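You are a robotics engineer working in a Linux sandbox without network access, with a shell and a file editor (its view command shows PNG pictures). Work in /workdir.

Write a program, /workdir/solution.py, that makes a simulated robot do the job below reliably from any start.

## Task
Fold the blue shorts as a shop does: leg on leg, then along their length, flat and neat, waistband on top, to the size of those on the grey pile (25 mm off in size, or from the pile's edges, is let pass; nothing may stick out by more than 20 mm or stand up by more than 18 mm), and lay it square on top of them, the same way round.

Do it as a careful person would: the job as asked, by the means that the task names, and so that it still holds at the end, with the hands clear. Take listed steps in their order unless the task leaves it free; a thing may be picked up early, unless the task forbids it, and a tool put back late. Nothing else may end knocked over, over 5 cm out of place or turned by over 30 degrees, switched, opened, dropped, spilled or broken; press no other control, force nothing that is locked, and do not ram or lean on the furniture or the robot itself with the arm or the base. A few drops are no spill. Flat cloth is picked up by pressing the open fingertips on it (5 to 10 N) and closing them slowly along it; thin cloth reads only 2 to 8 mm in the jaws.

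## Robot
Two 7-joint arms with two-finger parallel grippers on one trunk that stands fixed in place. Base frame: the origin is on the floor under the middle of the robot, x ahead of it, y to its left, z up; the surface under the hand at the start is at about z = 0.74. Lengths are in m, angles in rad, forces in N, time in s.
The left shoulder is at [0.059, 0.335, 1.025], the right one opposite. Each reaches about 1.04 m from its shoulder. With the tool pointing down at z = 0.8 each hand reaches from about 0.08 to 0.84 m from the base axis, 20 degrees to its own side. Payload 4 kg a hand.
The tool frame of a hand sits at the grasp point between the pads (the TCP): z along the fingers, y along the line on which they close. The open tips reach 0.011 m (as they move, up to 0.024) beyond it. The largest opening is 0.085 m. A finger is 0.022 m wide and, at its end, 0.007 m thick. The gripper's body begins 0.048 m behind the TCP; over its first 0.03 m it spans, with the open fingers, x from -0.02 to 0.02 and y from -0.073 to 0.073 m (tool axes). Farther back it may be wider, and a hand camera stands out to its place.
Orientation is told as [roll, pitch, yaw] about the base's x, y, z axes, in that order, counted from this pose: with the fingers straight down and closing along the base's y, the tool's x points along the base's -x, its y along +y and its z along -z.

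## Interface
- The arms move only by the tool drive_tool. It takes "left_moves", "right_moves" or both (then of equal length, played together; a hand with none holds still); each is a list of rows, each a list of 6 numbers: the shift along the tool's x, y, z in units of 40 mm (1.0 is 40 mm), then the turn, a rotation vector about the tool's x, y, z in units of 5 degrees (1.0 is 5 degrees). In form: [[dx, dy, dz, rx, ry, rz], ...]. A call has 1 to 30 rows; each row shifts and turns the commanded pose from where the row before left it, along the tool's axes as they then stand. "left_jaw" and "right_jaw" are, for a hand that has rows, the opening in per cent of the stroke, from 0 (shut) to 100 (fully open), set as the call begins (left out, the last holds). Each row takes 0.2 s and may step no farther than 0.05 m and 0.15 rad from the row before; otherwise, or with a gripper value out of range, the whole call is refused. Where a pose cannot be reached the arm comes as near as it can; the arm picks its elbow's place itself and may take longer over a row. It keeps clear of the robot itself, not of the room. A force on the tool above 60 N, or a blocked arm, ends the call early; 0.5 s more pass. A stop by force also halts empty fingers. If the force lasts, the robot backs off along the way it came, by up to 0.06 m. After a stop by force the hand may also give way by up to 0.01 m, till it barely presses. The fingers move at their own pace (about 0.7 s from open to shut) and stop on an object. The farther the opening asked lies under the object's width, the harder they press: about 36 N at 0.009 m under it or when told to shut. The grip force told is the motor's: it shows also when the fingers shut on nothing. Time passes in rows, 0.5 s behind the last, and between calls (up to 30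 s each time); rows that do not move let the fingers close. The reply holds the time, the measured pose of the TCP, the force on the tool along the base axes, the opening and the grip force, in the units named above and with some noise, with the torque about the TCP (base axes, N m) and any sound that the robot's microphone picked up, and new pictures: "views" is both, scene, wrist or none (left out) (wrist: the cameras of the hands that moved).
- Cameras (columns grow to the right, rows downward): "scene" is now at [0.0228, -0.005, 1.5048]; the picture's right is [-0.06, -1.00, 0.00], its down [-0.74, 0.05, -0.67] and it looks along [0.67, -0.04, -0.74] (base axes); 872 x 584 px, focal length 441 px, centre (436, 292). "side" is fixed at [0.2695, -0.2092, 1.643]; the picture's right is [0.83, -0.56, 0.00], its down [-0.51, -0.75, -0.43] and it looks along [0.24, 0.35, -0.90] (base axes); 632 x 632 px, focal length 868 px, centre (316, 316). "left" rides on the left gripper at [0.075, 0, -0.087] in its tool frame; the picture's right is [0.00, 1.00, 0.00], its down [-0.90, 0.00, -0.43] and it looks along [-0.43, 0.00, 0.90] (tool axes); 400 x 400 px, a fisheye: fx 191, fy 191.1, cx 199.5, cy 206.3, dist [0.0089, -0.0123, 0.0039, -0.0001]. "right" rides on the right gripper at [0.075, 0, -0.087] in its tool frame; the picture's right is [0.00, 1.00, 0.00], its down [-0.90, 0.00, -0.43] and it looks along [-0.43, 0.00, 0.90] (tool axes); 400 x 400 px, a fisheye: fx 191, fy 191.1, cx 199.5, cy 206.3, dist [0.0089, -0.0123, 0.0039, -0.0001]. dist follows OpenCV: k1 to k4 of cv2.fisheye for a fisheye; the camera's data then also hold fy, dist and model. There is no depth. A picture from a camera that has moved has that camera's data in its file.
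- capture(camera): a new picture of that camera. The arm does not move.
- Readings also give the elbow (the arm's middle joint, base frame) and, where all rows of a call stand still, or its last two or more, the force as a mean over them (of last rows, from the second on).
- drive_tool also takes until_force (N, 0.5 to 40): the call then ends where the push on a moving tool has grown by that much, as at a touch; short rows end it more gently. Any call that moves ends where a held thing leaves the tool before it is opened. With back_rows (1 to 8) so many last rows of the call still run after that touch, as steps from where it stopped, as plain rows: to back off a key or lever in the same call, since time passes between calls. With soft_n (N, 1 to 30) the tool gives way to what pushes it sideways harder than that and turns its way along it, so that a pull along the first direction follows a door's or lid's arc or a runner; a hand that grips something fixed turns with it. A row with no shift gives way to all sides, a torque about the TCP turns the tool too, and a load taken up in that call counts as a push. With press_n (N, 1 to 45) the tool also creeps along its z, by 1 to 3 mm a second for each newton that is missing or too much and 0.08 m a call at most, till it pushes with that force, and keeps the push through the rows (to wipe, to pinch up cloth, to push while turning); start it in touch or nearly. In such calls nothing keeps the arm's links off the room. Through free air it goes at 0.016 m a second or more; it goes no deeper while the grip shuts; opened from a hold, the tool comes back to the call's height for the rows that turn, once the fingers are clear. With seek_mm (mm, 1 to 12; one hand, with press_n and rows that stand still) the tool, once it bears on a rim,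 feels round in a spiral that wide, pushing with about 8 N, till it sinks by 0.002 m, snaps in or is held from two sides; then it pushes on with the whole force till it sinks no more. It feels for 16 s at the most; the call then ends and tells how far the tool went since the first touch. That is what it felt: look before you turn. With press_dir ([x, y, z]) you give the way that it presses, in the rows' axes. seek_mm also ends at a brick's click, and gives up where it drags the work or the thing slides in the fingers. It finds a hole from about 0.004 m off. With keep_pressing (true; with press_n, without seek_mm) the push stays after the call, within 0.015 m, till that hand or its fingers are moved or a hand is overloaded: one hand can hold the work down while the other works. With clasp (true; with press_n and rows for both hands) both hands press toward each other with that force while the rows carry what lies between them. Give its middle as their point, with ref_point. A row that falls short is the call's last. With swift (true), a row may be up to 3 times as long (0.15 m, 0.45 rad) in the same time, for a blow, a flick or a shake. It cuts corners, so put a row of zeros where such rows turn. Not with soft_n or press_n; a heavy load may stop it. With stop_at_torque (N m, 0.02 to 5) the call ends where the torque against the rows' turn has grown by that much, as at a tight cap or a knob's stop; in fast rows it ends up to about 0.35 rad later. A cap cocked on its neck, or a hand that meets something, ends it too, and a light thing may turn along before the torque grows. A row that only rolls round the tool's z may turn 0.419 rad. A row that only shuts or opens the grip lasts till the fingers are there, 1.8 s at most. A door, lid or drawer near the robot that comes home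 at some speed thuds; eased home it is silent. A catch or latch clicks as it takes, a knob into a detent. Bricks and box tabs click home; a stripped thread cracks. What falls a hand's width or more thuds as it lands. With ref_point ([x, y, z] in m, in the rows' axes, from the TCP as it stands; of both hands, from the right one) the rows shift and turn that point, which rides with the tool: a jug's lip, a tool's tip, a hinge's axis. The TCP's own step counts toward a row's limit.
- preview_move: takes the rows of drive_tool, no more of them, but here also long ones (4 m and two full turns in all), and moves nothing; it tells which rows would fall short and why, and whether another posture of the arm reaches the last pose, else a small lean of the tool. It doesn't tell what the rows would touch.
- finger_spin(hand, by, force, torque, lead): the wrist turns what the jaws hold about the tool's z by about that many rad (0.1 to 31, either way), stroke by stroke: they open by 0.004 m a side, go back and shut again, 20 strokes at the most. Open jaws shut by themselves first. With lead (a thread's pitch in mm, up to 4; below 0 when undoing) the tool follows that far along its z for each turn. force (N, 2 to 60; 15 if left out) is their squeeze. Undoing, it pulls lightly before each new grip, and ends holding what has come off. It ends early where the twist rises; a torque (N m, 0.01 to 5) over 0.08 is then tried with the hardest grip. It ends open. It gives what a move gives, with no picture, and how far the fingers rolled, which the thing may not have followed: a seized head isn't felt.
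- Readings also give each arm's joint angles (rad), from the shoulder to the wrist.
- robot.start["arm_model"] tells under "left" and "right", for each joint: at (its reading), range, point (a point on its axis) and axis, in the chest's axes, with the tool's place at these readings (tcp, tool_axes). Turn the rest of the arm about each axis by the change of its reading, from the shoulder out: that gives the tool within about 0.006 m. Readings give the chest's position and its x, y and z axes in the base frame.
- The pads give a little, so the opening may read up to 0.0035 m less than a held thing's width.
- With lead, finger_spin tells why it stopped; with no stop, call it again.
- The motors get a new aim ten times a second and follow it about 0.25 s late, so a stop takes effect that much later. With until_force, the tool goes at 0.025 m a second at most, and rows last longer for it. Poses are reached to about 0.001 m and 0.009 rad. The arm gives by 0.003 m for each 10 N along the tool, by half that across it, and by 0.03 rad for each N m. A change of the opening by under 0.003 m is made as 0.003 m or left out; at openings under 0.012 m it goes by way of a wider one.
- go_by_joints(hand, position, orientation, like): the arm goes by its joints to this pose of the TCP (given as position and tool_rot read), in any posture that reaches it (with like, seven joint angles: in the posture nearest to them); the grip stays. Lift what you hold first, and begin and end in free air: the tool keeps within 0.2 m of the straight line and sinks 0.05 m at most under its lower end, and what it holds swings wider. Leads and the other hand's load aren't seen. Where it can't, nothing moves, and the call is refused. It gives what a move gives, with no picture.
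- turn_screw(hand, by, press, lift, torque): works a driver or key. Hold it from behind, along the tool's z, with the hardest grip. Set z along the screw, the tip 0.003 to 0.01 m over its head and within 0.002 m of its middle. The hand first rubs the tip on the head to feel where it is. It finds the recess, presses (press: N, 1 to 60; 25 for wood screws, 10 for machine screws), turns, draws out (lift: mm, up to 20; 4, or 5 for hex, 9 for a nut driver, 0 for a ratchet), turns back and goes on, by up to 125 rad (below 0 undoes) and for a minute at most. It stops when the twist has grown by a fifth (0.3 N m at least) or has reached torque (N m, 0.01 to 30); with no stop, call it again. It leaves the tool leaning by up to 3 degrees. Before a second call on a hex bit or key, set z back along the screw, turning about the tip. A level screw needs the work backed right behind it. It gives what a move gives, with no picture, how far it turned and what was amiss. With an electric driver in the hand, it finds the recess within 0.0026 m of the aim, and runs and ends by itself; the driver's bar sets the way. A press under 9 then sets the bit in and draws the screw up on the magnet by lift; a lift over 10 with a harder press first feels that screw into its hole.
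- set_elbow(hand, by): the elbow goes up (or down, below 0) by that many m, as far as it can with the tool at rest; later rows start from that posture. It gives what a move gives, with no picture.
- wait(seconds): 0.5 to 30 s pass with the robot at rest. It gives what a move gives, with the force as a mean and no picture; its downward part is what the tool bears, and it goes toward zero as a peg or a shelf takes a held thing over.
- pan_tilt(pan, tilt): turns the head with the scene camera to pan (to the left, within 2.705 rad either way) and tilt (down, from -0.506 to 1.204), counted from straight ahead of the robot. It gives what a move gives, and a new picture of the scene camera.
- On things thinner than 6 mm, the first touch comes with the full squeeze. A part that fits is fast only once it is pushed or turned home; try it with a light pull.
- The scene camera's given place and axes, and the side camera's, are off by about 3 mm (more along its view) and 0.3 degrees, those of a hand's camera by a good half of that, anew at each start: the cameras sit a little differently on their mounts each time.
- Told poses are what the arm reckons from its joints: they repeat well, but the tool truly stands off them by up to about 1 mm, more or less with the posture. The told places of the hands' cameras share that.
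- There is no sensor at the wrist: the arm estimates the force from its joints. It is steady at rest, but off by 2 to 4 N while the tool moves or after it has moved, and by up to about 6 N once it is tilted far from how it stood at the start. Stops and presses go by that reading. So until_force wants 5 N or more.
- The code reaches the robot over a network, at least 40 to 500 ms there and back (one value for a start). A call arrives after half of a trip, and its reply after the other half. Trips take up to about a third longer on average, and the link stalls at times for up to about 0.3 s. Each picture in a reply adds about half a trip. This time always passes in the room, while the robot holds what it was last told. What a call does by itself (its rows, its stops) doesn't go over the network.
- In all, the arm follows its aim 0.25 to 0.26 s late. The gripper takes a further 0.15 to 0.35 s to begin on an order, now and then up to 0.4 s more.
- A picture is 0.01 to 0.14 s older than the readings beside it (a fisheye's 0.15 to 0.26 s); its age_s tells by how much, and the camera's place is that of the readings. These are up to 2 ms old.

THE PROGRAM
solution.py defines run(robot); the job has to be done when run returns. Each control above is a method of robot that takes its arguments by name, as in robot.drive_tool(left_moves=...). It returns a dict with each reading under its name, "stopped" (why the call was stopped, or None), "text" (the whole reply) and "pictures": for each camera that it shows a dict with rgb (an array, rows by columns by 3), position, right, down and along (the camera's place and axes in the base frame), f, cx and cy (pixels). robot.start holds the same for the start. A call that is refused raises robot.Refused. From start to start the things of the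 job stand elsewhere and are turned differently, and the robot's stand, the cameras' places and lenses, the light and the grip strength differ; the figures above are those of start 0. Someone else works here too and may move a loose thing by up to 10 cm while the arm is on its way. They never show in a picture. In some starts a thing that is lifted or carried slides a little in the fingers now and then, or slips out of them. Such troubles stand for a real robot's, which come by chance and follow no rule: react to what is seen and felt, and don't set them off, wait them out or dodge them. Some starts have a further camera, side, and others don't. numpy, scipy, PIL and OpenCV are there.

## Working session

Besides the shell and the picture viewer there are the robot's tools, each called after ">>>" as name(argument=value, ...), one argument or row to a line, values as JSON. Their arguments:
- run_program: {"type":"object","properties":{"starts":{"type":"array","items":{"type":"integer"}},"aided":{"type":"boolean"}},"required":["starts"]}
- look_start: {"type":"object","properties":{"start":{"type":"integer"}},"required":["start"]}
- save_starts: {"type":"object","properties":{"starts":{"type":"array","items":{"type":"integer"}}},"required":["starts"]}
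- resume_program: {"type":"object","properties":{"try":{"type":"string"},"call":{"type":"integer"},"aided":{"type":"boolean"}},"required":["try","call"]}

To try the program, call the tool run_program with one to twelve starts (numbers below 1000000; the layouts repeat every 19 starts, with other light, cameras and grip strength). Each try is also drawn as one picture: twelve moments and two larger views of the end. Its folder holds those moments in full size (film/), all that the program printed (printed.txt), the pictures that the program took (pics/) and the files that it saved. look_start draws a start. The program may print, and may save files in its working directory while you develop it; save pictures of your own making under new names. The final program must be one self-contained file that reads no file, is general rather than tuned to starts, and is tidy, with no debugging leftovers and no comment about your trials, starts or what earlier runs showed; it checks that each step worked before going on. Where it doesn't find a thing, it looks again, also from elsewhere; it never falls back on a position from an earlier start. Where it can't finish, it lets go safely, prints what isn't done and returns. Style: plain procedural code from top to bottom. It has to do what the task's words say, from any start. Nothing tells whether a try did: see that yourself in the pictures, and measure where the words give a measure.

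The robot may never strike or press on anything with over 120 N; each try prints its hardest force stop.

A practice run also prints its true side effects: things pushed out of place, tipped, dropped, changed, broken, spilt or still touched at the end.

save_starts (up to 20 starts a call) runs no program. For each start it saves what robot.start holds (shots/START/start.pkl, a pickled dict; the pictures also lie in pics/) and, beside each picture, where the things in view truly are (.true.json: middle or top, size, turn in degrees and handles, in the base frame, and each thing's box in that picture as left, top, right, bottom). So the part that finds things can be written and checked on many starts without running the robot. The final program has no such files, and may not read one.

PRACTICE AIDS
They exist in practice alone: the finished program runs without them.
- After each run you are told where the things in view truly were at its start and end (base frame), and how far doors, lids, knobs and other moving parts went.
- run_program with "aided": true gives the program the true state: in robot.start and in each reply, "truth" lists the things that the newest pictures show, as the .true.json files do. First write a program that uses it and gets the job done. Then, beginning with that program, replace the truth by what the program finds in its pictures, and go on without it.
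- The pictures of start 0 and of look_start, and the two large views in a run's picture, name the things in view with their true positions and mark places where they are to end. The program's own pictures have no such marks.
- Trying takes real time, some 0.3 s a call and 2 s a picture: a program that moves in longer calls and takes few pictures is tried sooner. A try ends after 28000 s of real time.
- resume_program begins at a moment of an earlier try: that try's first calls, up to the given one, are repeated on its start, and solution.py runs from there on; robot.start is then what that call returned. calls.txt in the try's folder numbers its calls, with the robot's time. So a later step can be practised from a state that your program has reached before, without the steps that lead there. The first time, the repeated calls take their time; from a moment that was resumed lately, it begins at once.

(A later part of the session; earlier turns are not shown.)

View /workdir/dev/v.png

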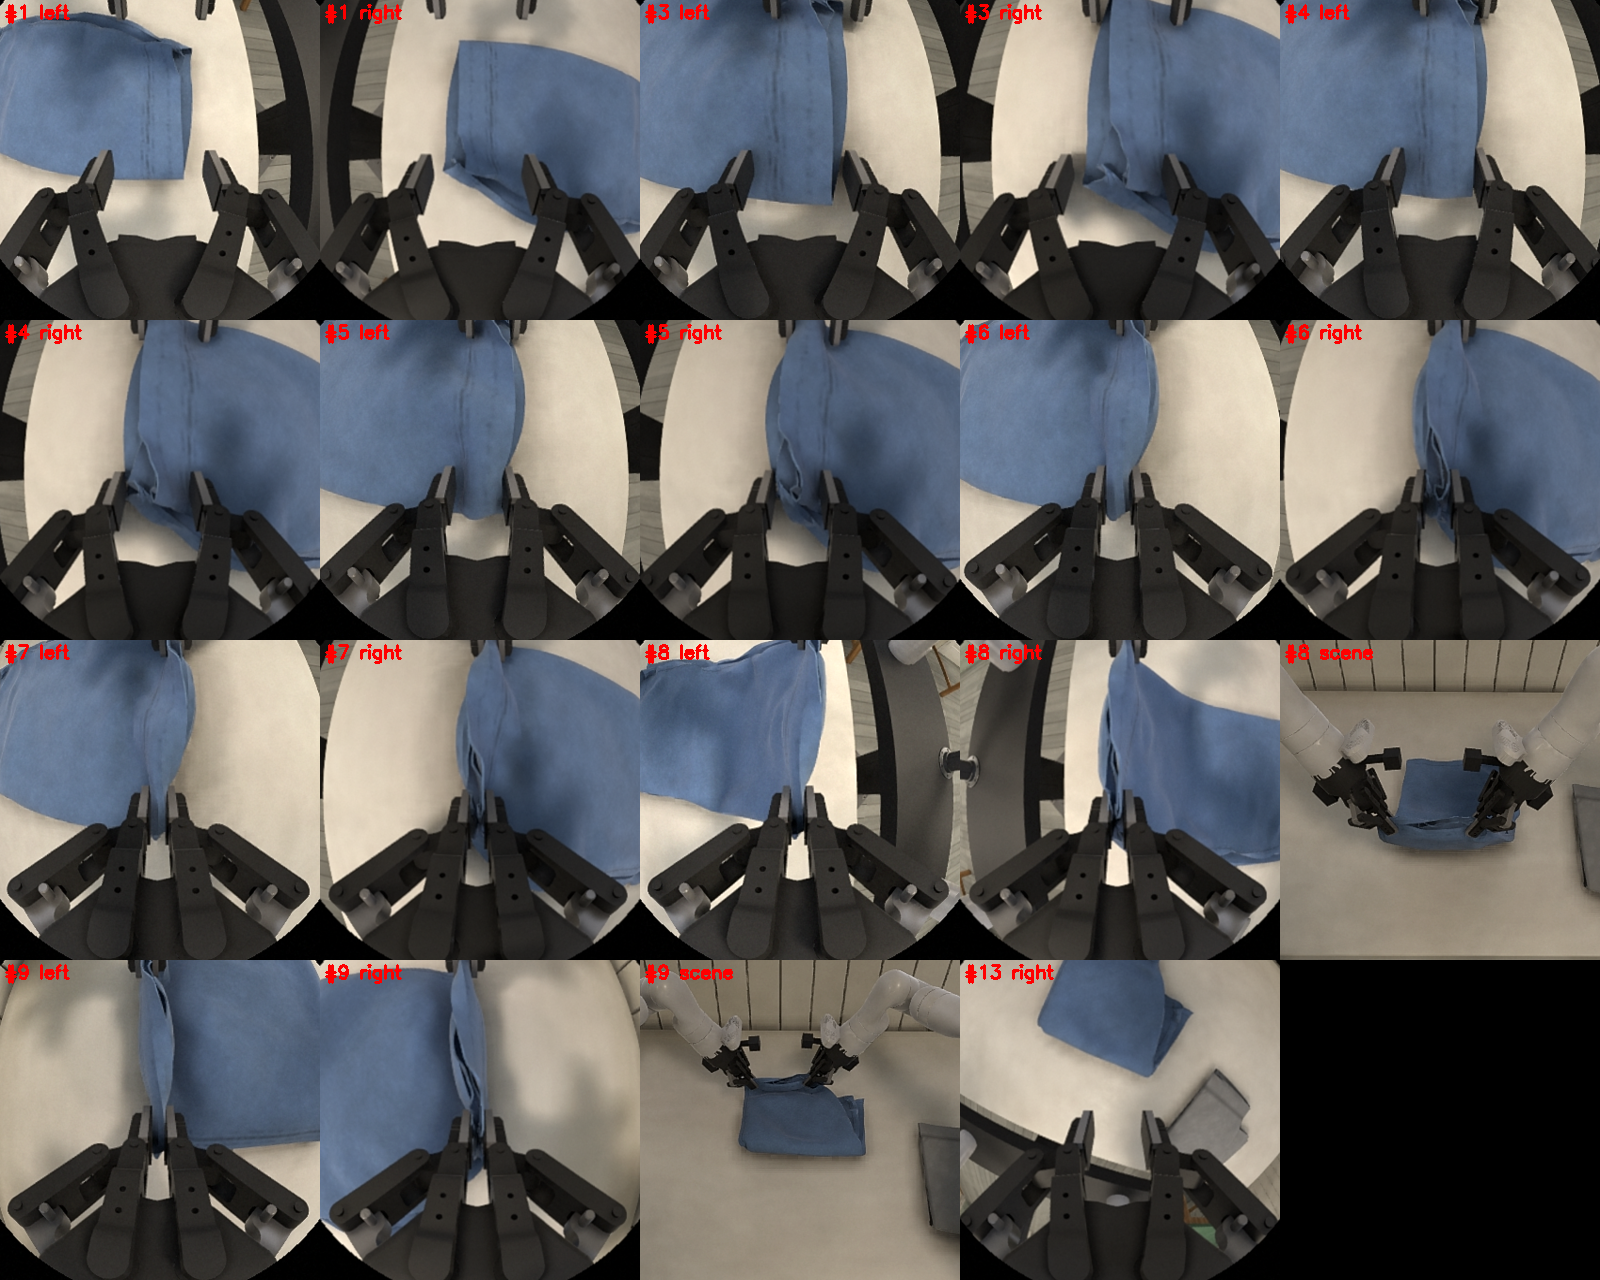

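View /workdir/dev/v2.png

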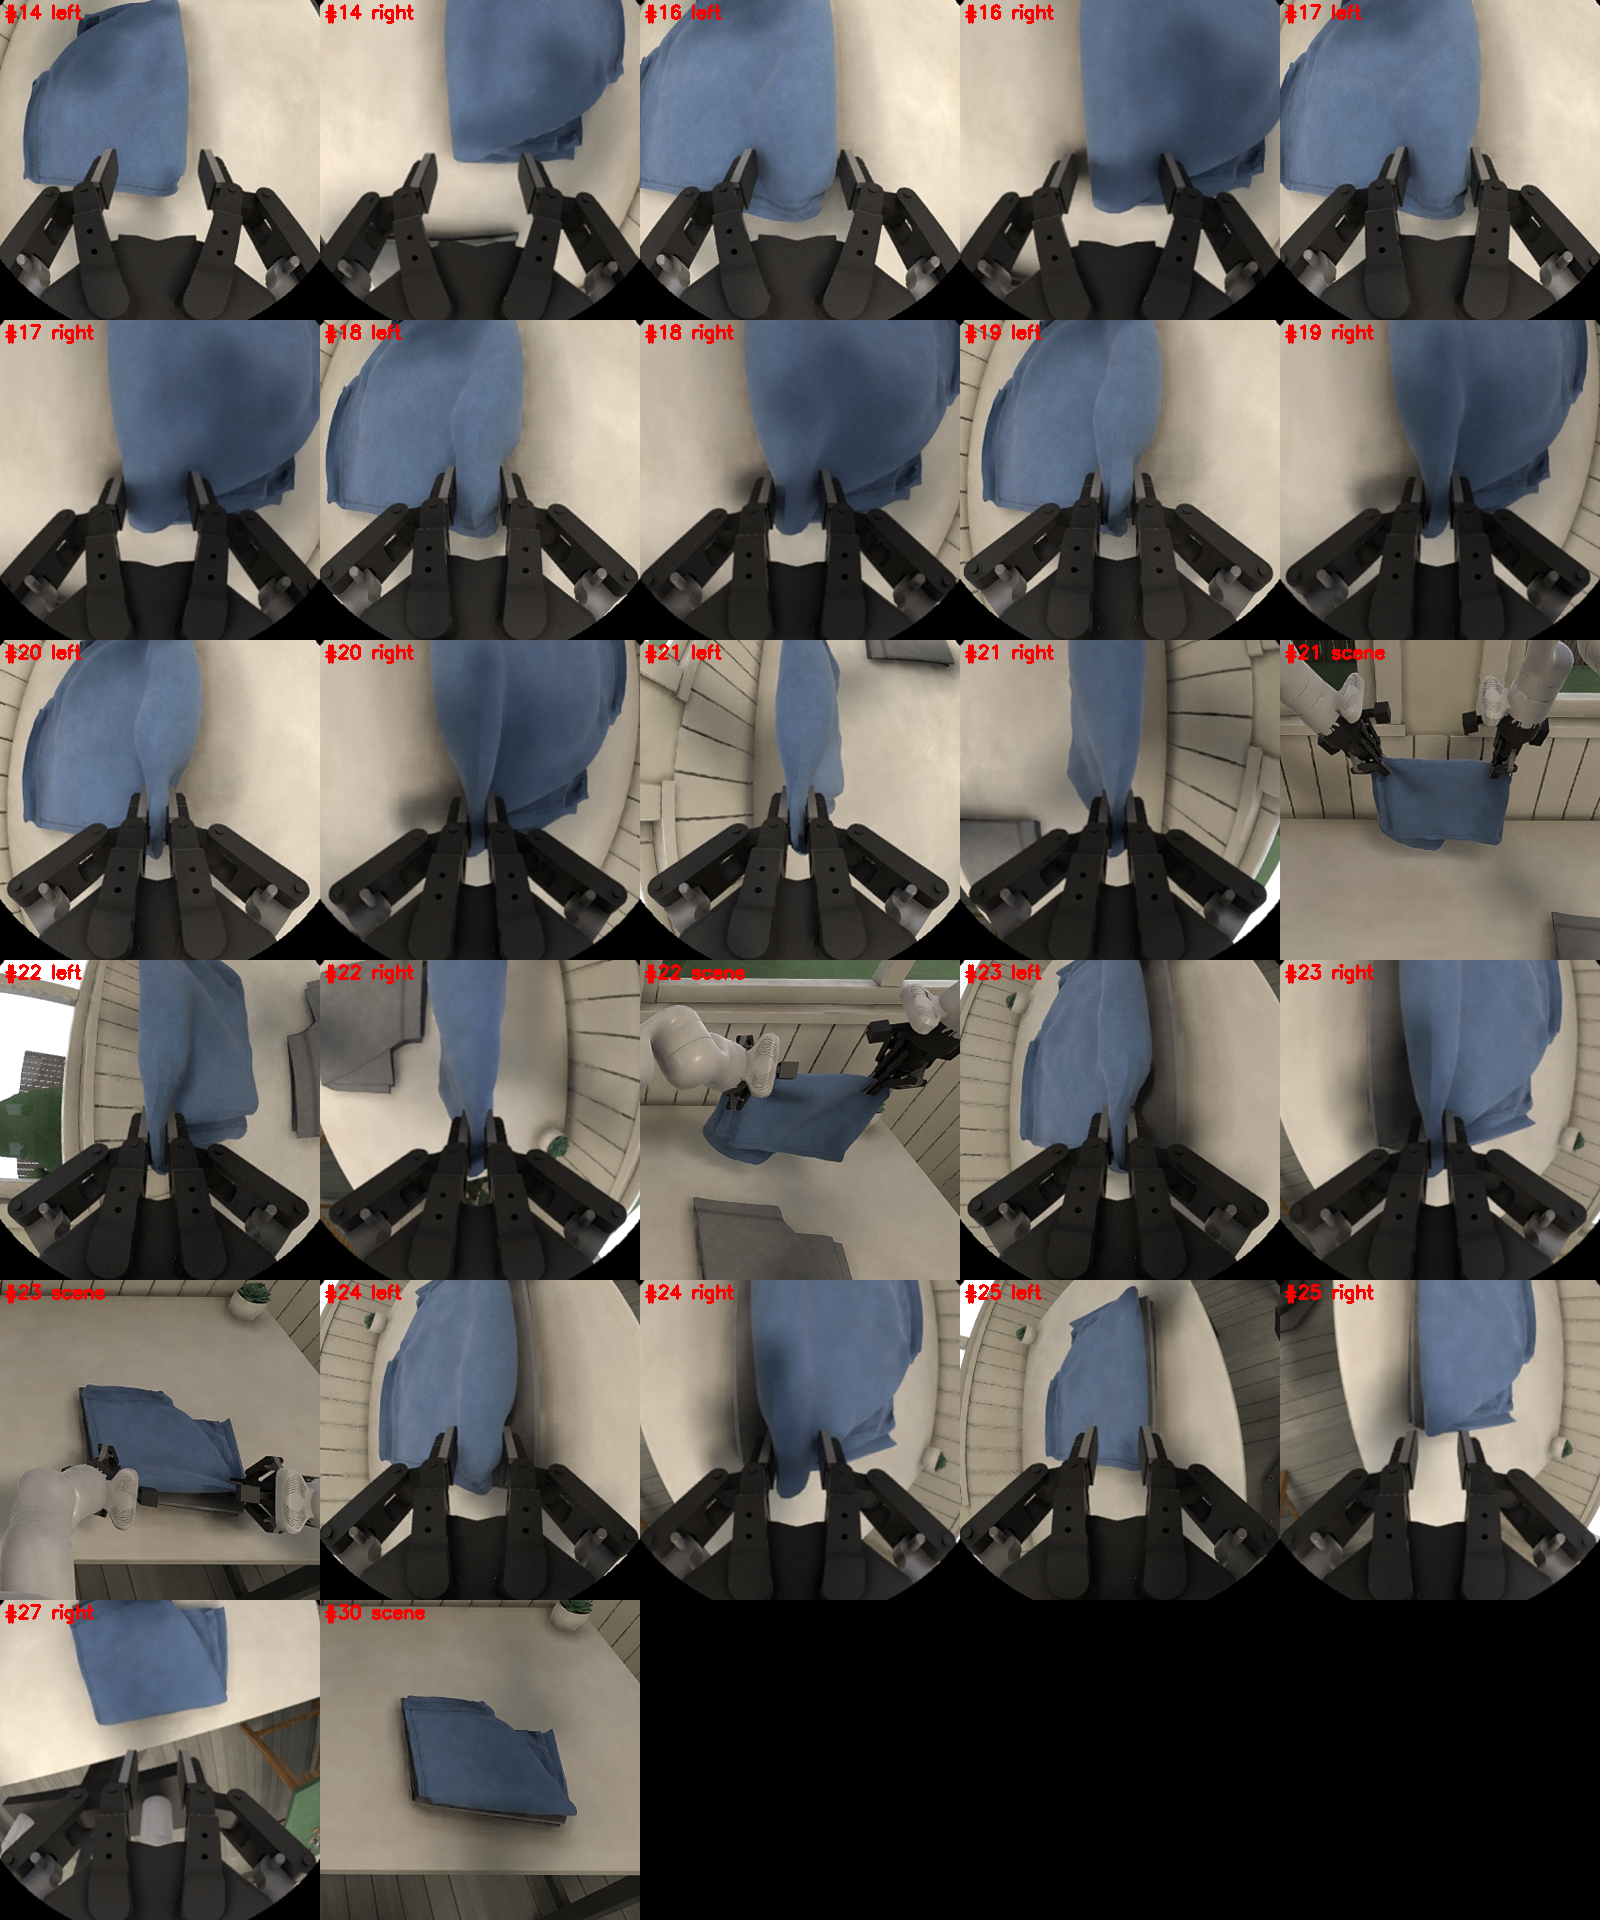

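View /workdir/runs/015_start0/film.png

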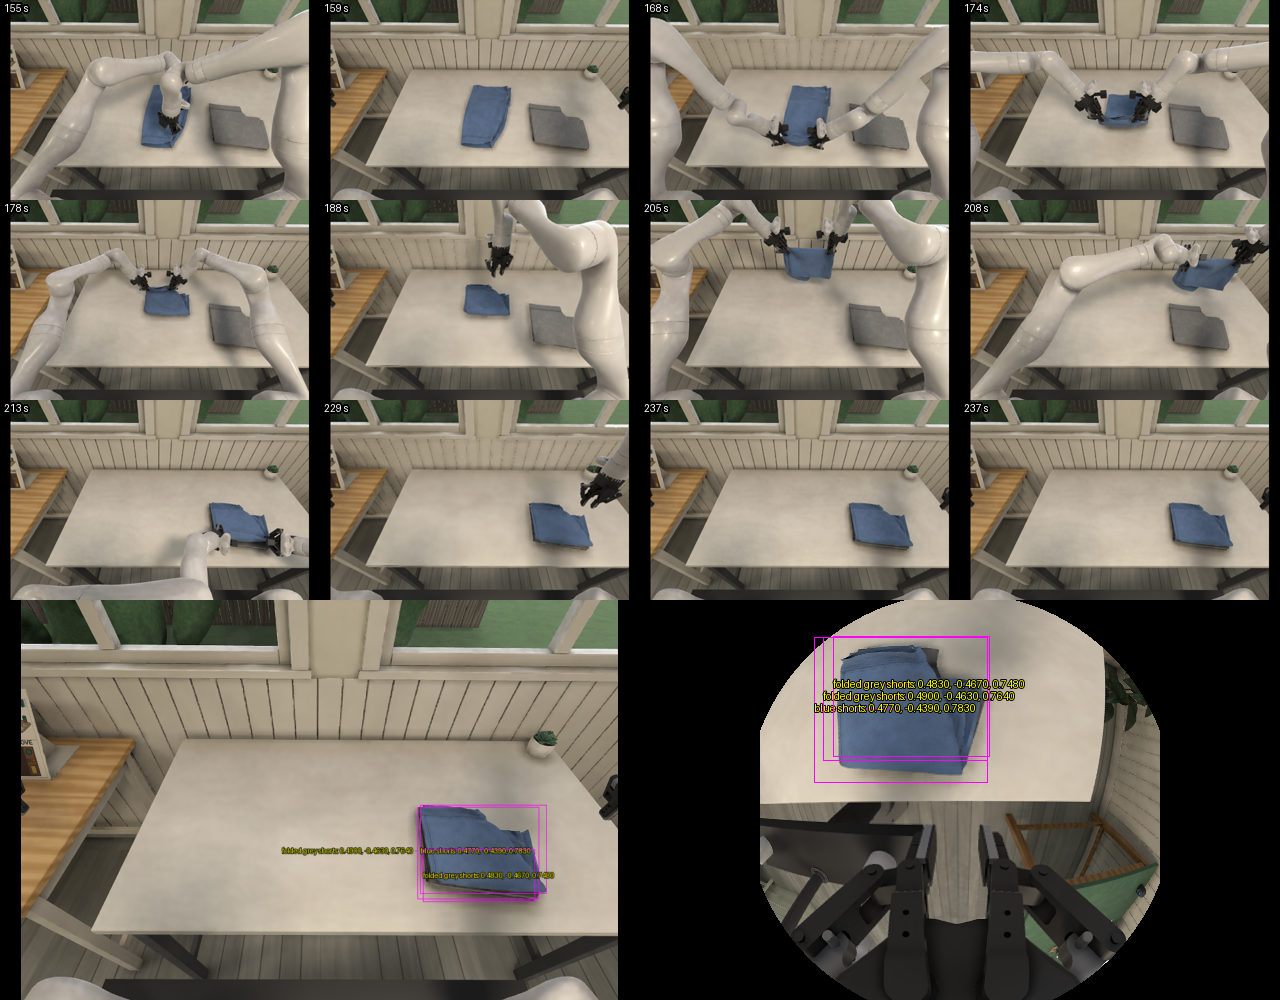

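```bash
cd /workdir; ls; ls dev runs; cat dev/dbg.py; cat dev/p1.py
```

```text
__pycache__
dev
pics
runs
shots
solution.py
start0
dev:
base.py
cam.py
clear.py
dbg.py
dry.py
e1.py
e2.py
e3.py
e4.py
e5.py
e6.py
e_arm.py
ends.py
fake.py
lays.py
lib0.py
lib1.py
lib2.py
lib3.py
m1.png
m2.png
mont.py
motion.py
old_p1.py
old_p2.py
old_p3.py
p1.py
p2.py
p3.py
seq.py
stage.py
t_dry.py
t_e5.py
t_fit.py
t_pile.py
t_pile2.py
t_pile3.py
t_table.py
t_x.py
v.png
v2.png
x1.py

runs:
002_start0
003_start0
003_start15
003_start4
003_start7
004_start0
004_start1
004_start15
004_start16
004_start18
004_start3
004_start4
004_start5
004_start6
004_start7
004_start8
004_start9
005_start0
005_start1
005_start15
005_start16
005_start18
005_start3
005_start4
005_start5
005_start6
005_start7
005_start8
005_start9
006_start6
007_start6
008_start0
008_start19
008_start38
008_start57
008_start76
008_start95
009_start0
009_start1
009_start15
009_start16
009_start18
009_start3
009_start4
009_start5
009_start6
009_start7
009_start8
009_start9
010_start0
010_start1
010_start10
010_start11
010_start12
010_start13
010_start14
010_start16
010_start17
010_start2
010_start3
010_start9
011_start0
011_start10
011_start11
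011_start12
011_start13
011_start14
011_start17
011_start3
011_start4
011_start6
011_start7
011_start9
012_start0
012_start10
012_start11
012_start12
012_start13
012_start14
012_start17
012_start3
012_start4
012_start6
012_start7
012_start9
013_start0
013_start10
013_start11
013_start13
013_start16
013_start18
013_start3
013_start4
013_start6
013_start7
013_start8
013_start9
014_start0
015_start0
import os, time
T0 = time.time()

def say(*a):
    with open('log.txt', 'a') as f:
        print('[%d|%5.1f|%4.0f]' % (STATE.get('n', 0), STATE.get('t', 0), time.time() - T0), *[np.round(np.asarray(x, float), 3).tolist() if isinstance(x, (np.ndarray, float, np.floating)) else x for x in a], file=f)

def log_reply(r):
    STATE['n'] = STATE.get('n', -1) + 1
    if r.get('pictures'):
        say('PIC')
        for o in r.get('truth') or []:
            if 'blue' in o['name']: STATE['T'] = o; say('   TRUTH', o['top_z'], o['lies_open'], o['own_corners'], o['neck'], o['corners'])
            if 'grey' in o['name'] and o['centre'][2] > 0.756: STATE['P'] = np.array([*o['centre'][:2], np.radians(o['yaw'] + 90)])

def log_drive(r, poses, kw):
    say('  drive', len(list(poses.values())[0]), ' '.join('%s=%s' % (k[:7], v if isinstance(v, (str, bool, list)) else round(v)) for k, v in kw.items()), r['stopped'] or '', *[(h[0], np.round(AIM[h], 3).tolist(), r[h + '_force'], r[h + '_gripper_width'], np.round(r[h + '_joint angles'], 1)[[0, 2, 6]].tolist()) for h in poses])
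    for l in r['text'].split('\n'):
        if 'reach' in l or 'sound' in l or 'clear' in l or 'short by' in l: say('     !', l)

class Done(Exception):
    pass

def start_number():
    return int(os.getcwd().split('start')[-1])
V = {}
import cv2
import numpy as np
from scipy.ndimage import map_coordinates
from scipy.optimize import minimize
from scipy.spatial.transform import Rotation as Rot

HANDS = ('left', 'right')
SIDE = {'left': 1., 'right': -1.}
SHOULDER = {'left': np.array([0.059, 0.335, 1.025]), 'right': np.array([0.059, -0.335, 1.025])}
HEAD = np.array([0.02, 0., 1.5])
DOWN = np.diag([1., -1., -1.])
TABLE_Z = 0.74
PILE_Z = TABLE_Z + 0.032

# Outlines run clockwise. The shorts' frame: origin in the middle of the waistband, legs along +x.
MIRROR = np.array([1, -1])
SEAM = np.array([(0, .178), (.04, .18), (.10, .212), (.18, .245), (.27, .272), (.425, .305)])
INSEAM = np.array([(.455, .052), (.31, .027), (.282, .016), (.27, 0)])
HIPS = np.vstack([SEAM[4::-1] * MIRROR, SEAM[:5]])
FLAT = np.vstack([SEAM, INSEAM, INSEAM[-2::-1] * MIRROR, SEAM[::-1] * MIRROR, SEAM[:1]])
HALF = np.vstack([[(0, 0)], INSEAM[::-1] * MIRROR, SEAM[::-1] * MIRROR, [(0, 0)]])
# Folded shorts about their middle: waistband at +x, the fold across the legs at -x, the seat at +y.
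FOLDED = np.array([(.136, .155), (.131, -.045), (.086, -.047), (.064, -.06), (.062, -.136), (.046, -.153),
                   (-.10, -.139), (-.136, -.123), (-.135, .156), (.136, .155)])

# Pictures are mapped onto this grid, a view from straight above.
CELL = 0.002
GX, GY = np.meshgrid(np.arange(1.3, 0.0, -CELL), np.arange(1.0, -1.1, -CELL), indexing='ij')
GRID = np.stack([GX, GY], -1)

STATE = {}      # the newest readings
AIM = {}        # each hand's commanded pose: x, y, z, lean toward x, lean toward y, yaw
HELD = set()    # the hands that hold cloth
ROOM = {}       # the table's and the pile's places


class Lost(Exception):
    """A step did not work."""


# ---------------------------------------------------------------- plane geometry

def unit(v):
    v = np.asarray(v, float)
    return v / (np.linalg.norm(v, axis=-1, keepdims=True) + 1e-12)


def heading(a):
    return np.stack([np.cos(a), np.sin(a)], -1)


def angle(v):
    return np.arctan2(v[..., 1], v[..., 0])


def wrap(a):
    return (a + np.pi) % (2 * np.pi) - np.pi


def turned(P, a):
    return np.asarray(P) @ np.array([heading(a), heading(a + np.pi / 2)])


def placed(P, pose):
    return turned(P, pose[2]) + pose[:2]


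def local(P, pose):
    return turned(np.asarray(P) - pose[:2], -pose[2])


def on_table(u, v):
    """The point u away from the robot and v to its left, along the table's edges."""
    return turned([u, v], ROOM['turn'])


def extreme(P, direction):
    s = P @ heading(direction)
    return P[s > s.max() - 0.004].mean(0)


def outward(P, p):
    """The direction in which the tip p of the point set P points."""
    return angle(p - P[np.linalg.norm(P - p, axis=1) < 0.05].mean(0))


def inside(outline, p):
    """How far p lies inside the outline; below zero outside."""
    return cv2.pointPolygonTest(outline.astype(np.float32), (float(p[0]), float(p[1])), True)


def floor(p):
    """The height of what bears the cloth at p."""
    return PILE_Z if inside(FOLDED, local(p[:2], ROOM['pile'])) > -0.025 else TABLE_Z


# ---------------------------------------------------------------- seeing

def project(c, P):
    d = np.asarray(P, float) - c['position']
    x, y, z = d @ c['right'], d @ c['down'], d @ c['along']
    if c.get('model') == 'fisheye':
        r = np.hypot(x, y) + 1e-12
        t, k = np.arctan2(r, z), c['dist']
        s = t * (1 + k[0] * t ** 2 + k[1] * t ** 4 + k[2] * t ** 6 + k[3] * t ** 8) / r
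        return np.stack([c['cx'] + c['f'] * x * s, c['cy'] + c['fy'] * y * s], -1)
    z = np.maximum(z, 1e-6)
    return np.stack([c['cx'] + c['f'] * x / z, c['cy'] + c['f'] * y / z], -1)


def from_above(c, z, image=None, border=0):
    px = project(c, np.dstack([GRID, np.full_like(GX, z)])).astype(np.float32)
    return cv2.remap(c['rgb'] if image is None else image, px[..., 0], px[..., 1], cv2.INTER_LINEAR, borderValue=border)


def sample(image, P):
    return map_coordinates(image, [(GX[0, 0] - P[..., 0]) / CELL, (GY[0, 0] - P[..., 1]) / CELL], order=1, mode='nearest')


def area(mask):
    return mask.sum() * CELL ** 2


def blue(rgb):
    f = cv2.GaussianBlur(rgb, (0, 0), 0.8).astype(np.float32)
    return ((f[..., 2] - f[..., 0]) / (f[..., 2] + f[..., 0] + 12) > 0.13) & (f[..., 2] > f[..., 1])


def shorts_mask(c, z=TABLE_Z + 0.006):
    """Where the shorts lie: the largest blue patch, and those that a finger in the view may have cut off from it."""
    m = cv2.morphologyEx(blue(from_above(c, z)).astype(np.uint8), cv2.MORPH_OPEN, np.ones((3, 3), np.uint8))
    n, labels = cv2.connectedComponents(cv2.dilate(m, np.ones((31, 31), np.uint8)))
    return (m > 0) & (labels == np.argmax(np.bincount(labels[m > 0], minlength=n)))


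def edge_points(outline):
    """Points along an outline, and their outward normals."""
    P, N = [], []
    for a, b in zip(outline[:-1], outline[1:]):
        n = max(1, round(np.linalg.norm(b - a) / 0.01))
        P += [a + (b - a) * (i + 0.5) / n for i in range(n)]
        N += [turned(unit(b - a), np.pi / 2)] * n
    return np.array(P), np.array(N)


def fit(image, outline, around, span, reach=0.015):
    """The pose at which the image is brightest inside the outline and darkest outside, and that contrast."""
    P, N = edge_points(outline)
    mid = P.mean(0)
    image = image.astype(np.float32)
    coarse = cv2.GaussianBlur(image, (0, 0), 3)[::4, ::4]
    best = (-np.inf,)
    for a in around + np.radians(np.arange(-span, span + 1, 5)):
        kernel = np.zeros((121, 121), np.float32)
        for sign in (1, -1):
            i, j = np.round(60 - turned(P - mid - sign * reach * N, a) / (4 * CELL)).astype(int).T
            np.add.at(kernel, (i, j), sign / len(P))
        match = cv2.filter2D(coarse, -1, kernel, borderType=cv2.BORDER_REPLICATE)
        i, j = np.unravel_index(match.argmax(), match.shape)
        best = max(best, (match[i, j], *GRID[4 * i, 4 * j], a))
    soft = cv2.GaussianBlur(image, (0, 0), 2)

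    def contrast(x, d):
        return sample(soft, placed(P - mid - d * N, x)) - sample(soft, placed(P - mid + d * N, x))

    simplex = best[1:] + np.vstack([np.zeros(3), np.diag([.008, .008, .04])])
    x = minimize(lambda x: -np.mean([contrast(x, k * reach) for k in (.25, .6, 1)]), simplex[0], method='Nelder-Mead',
                 options={'initial_simplex': simplex, 'xatol': 3e-4}).x
    return np.array([*placed(-mid, x), x[2]]), contrast(x, max(reach, 0.008))


def find_table(c, heap):
    """The table's turn, and where its near and its left edge lie."""
    grey = np.log(cv2.GaussianBlur(c['rgb'].astype(np.float32).mean(2), (0, 0), 1.2) + 8)
    edges = np.hypot(cv2.Sobel(grey, cv2.CV_32F, 1, 0), cv2.Sobel(grey, cv2.CV_32F, 0, 1)) / 8
    edges, grey = from_above(c, TABLE_Z, edges, 1.), from_above(c, TABLE_Z, grey)
    ring = abs(np.linalg.norm(GRID - heap, axis=2) - 0.2) < 0.04
    plain = (edges < 0.018) & (grey > np.percentile(grey[ring], 70) - 0.55)
    n, labels = cv2.connectedComponents(cv2.morphologyEx(plain.astype(np.uint8), cv2.MORPH_OPEN, np.ones((7, 7), np.uint8)), connectivity=4)
    top = labels == 1 + np.argmax(np.bincount(labels[ring], minlength=n)[1:])
    soft = cv2.GaussianBlur(top.astype(np.float32), (0, 0), 3)
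    rim = top & ~cv2.erode(top.astype(np.uint8), np.ones((3, 3), np.uint8)).astype(bool)
    P, N = GRID[rim], -unit(np.dstack([cv2.Sobel(soft, cv2.CV_32F, 0, 1), cv2.Sobel(soft, cv2.CV_32F, 1, 0)])[rim])

    def line(inward, least):
        n = heading(inward)
        votes, at = np.histogram((P - heap)[N @ n > 0.9] @ n, np.arange(-1.2, -least, 0.004))
        votes = np.convolve(votes, [1, 2, 1], 'same')
        return votes.max(), at[votes.argmax()] + 0.002 + heap @ n

    turn = max(np.radians(np.arange(-70, 70, 0.5)), key=lambda a: line(a, 0.1)[0])
    return {'turn': turn, 'near': line(turn, 0.1)[1], 'left': -line(turn - np.pi / 2, 0.25)[1]}


def find_pile(c):
    """The pose of the grey pile in this picture, or None."""
    rgb = from_above(c, PILE_Z - 0.01)
    grey = np.log(rgb.astype(np.float32).mean(2) + 8)
    U = turned(GRID, -ROOM['turn'])
    seen = (abs(U[..., 0] - ROOM['near'] - 0.37) < 0.36) & (abs(U[..., 1] - ROOM['left'] + 0.75) < 0.73) & (rgb.max(2) > 0) & ~blue(rgb)
    if not seen.any():
        return None
    dark = np.median(grey[seen]) - grey
    pose, contrast = fit(np.where(seen & (dark < 1.3), np.clip(dark, -0.3, 0.8), 0), FOLDED, ROOM['turn'], 45, 0.006)
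    say('pile', pose, np.percentile(contrast, 30), STATE.get('P'))
    return pose if np.percentile(contrast, 30) > 0.08 else None
```

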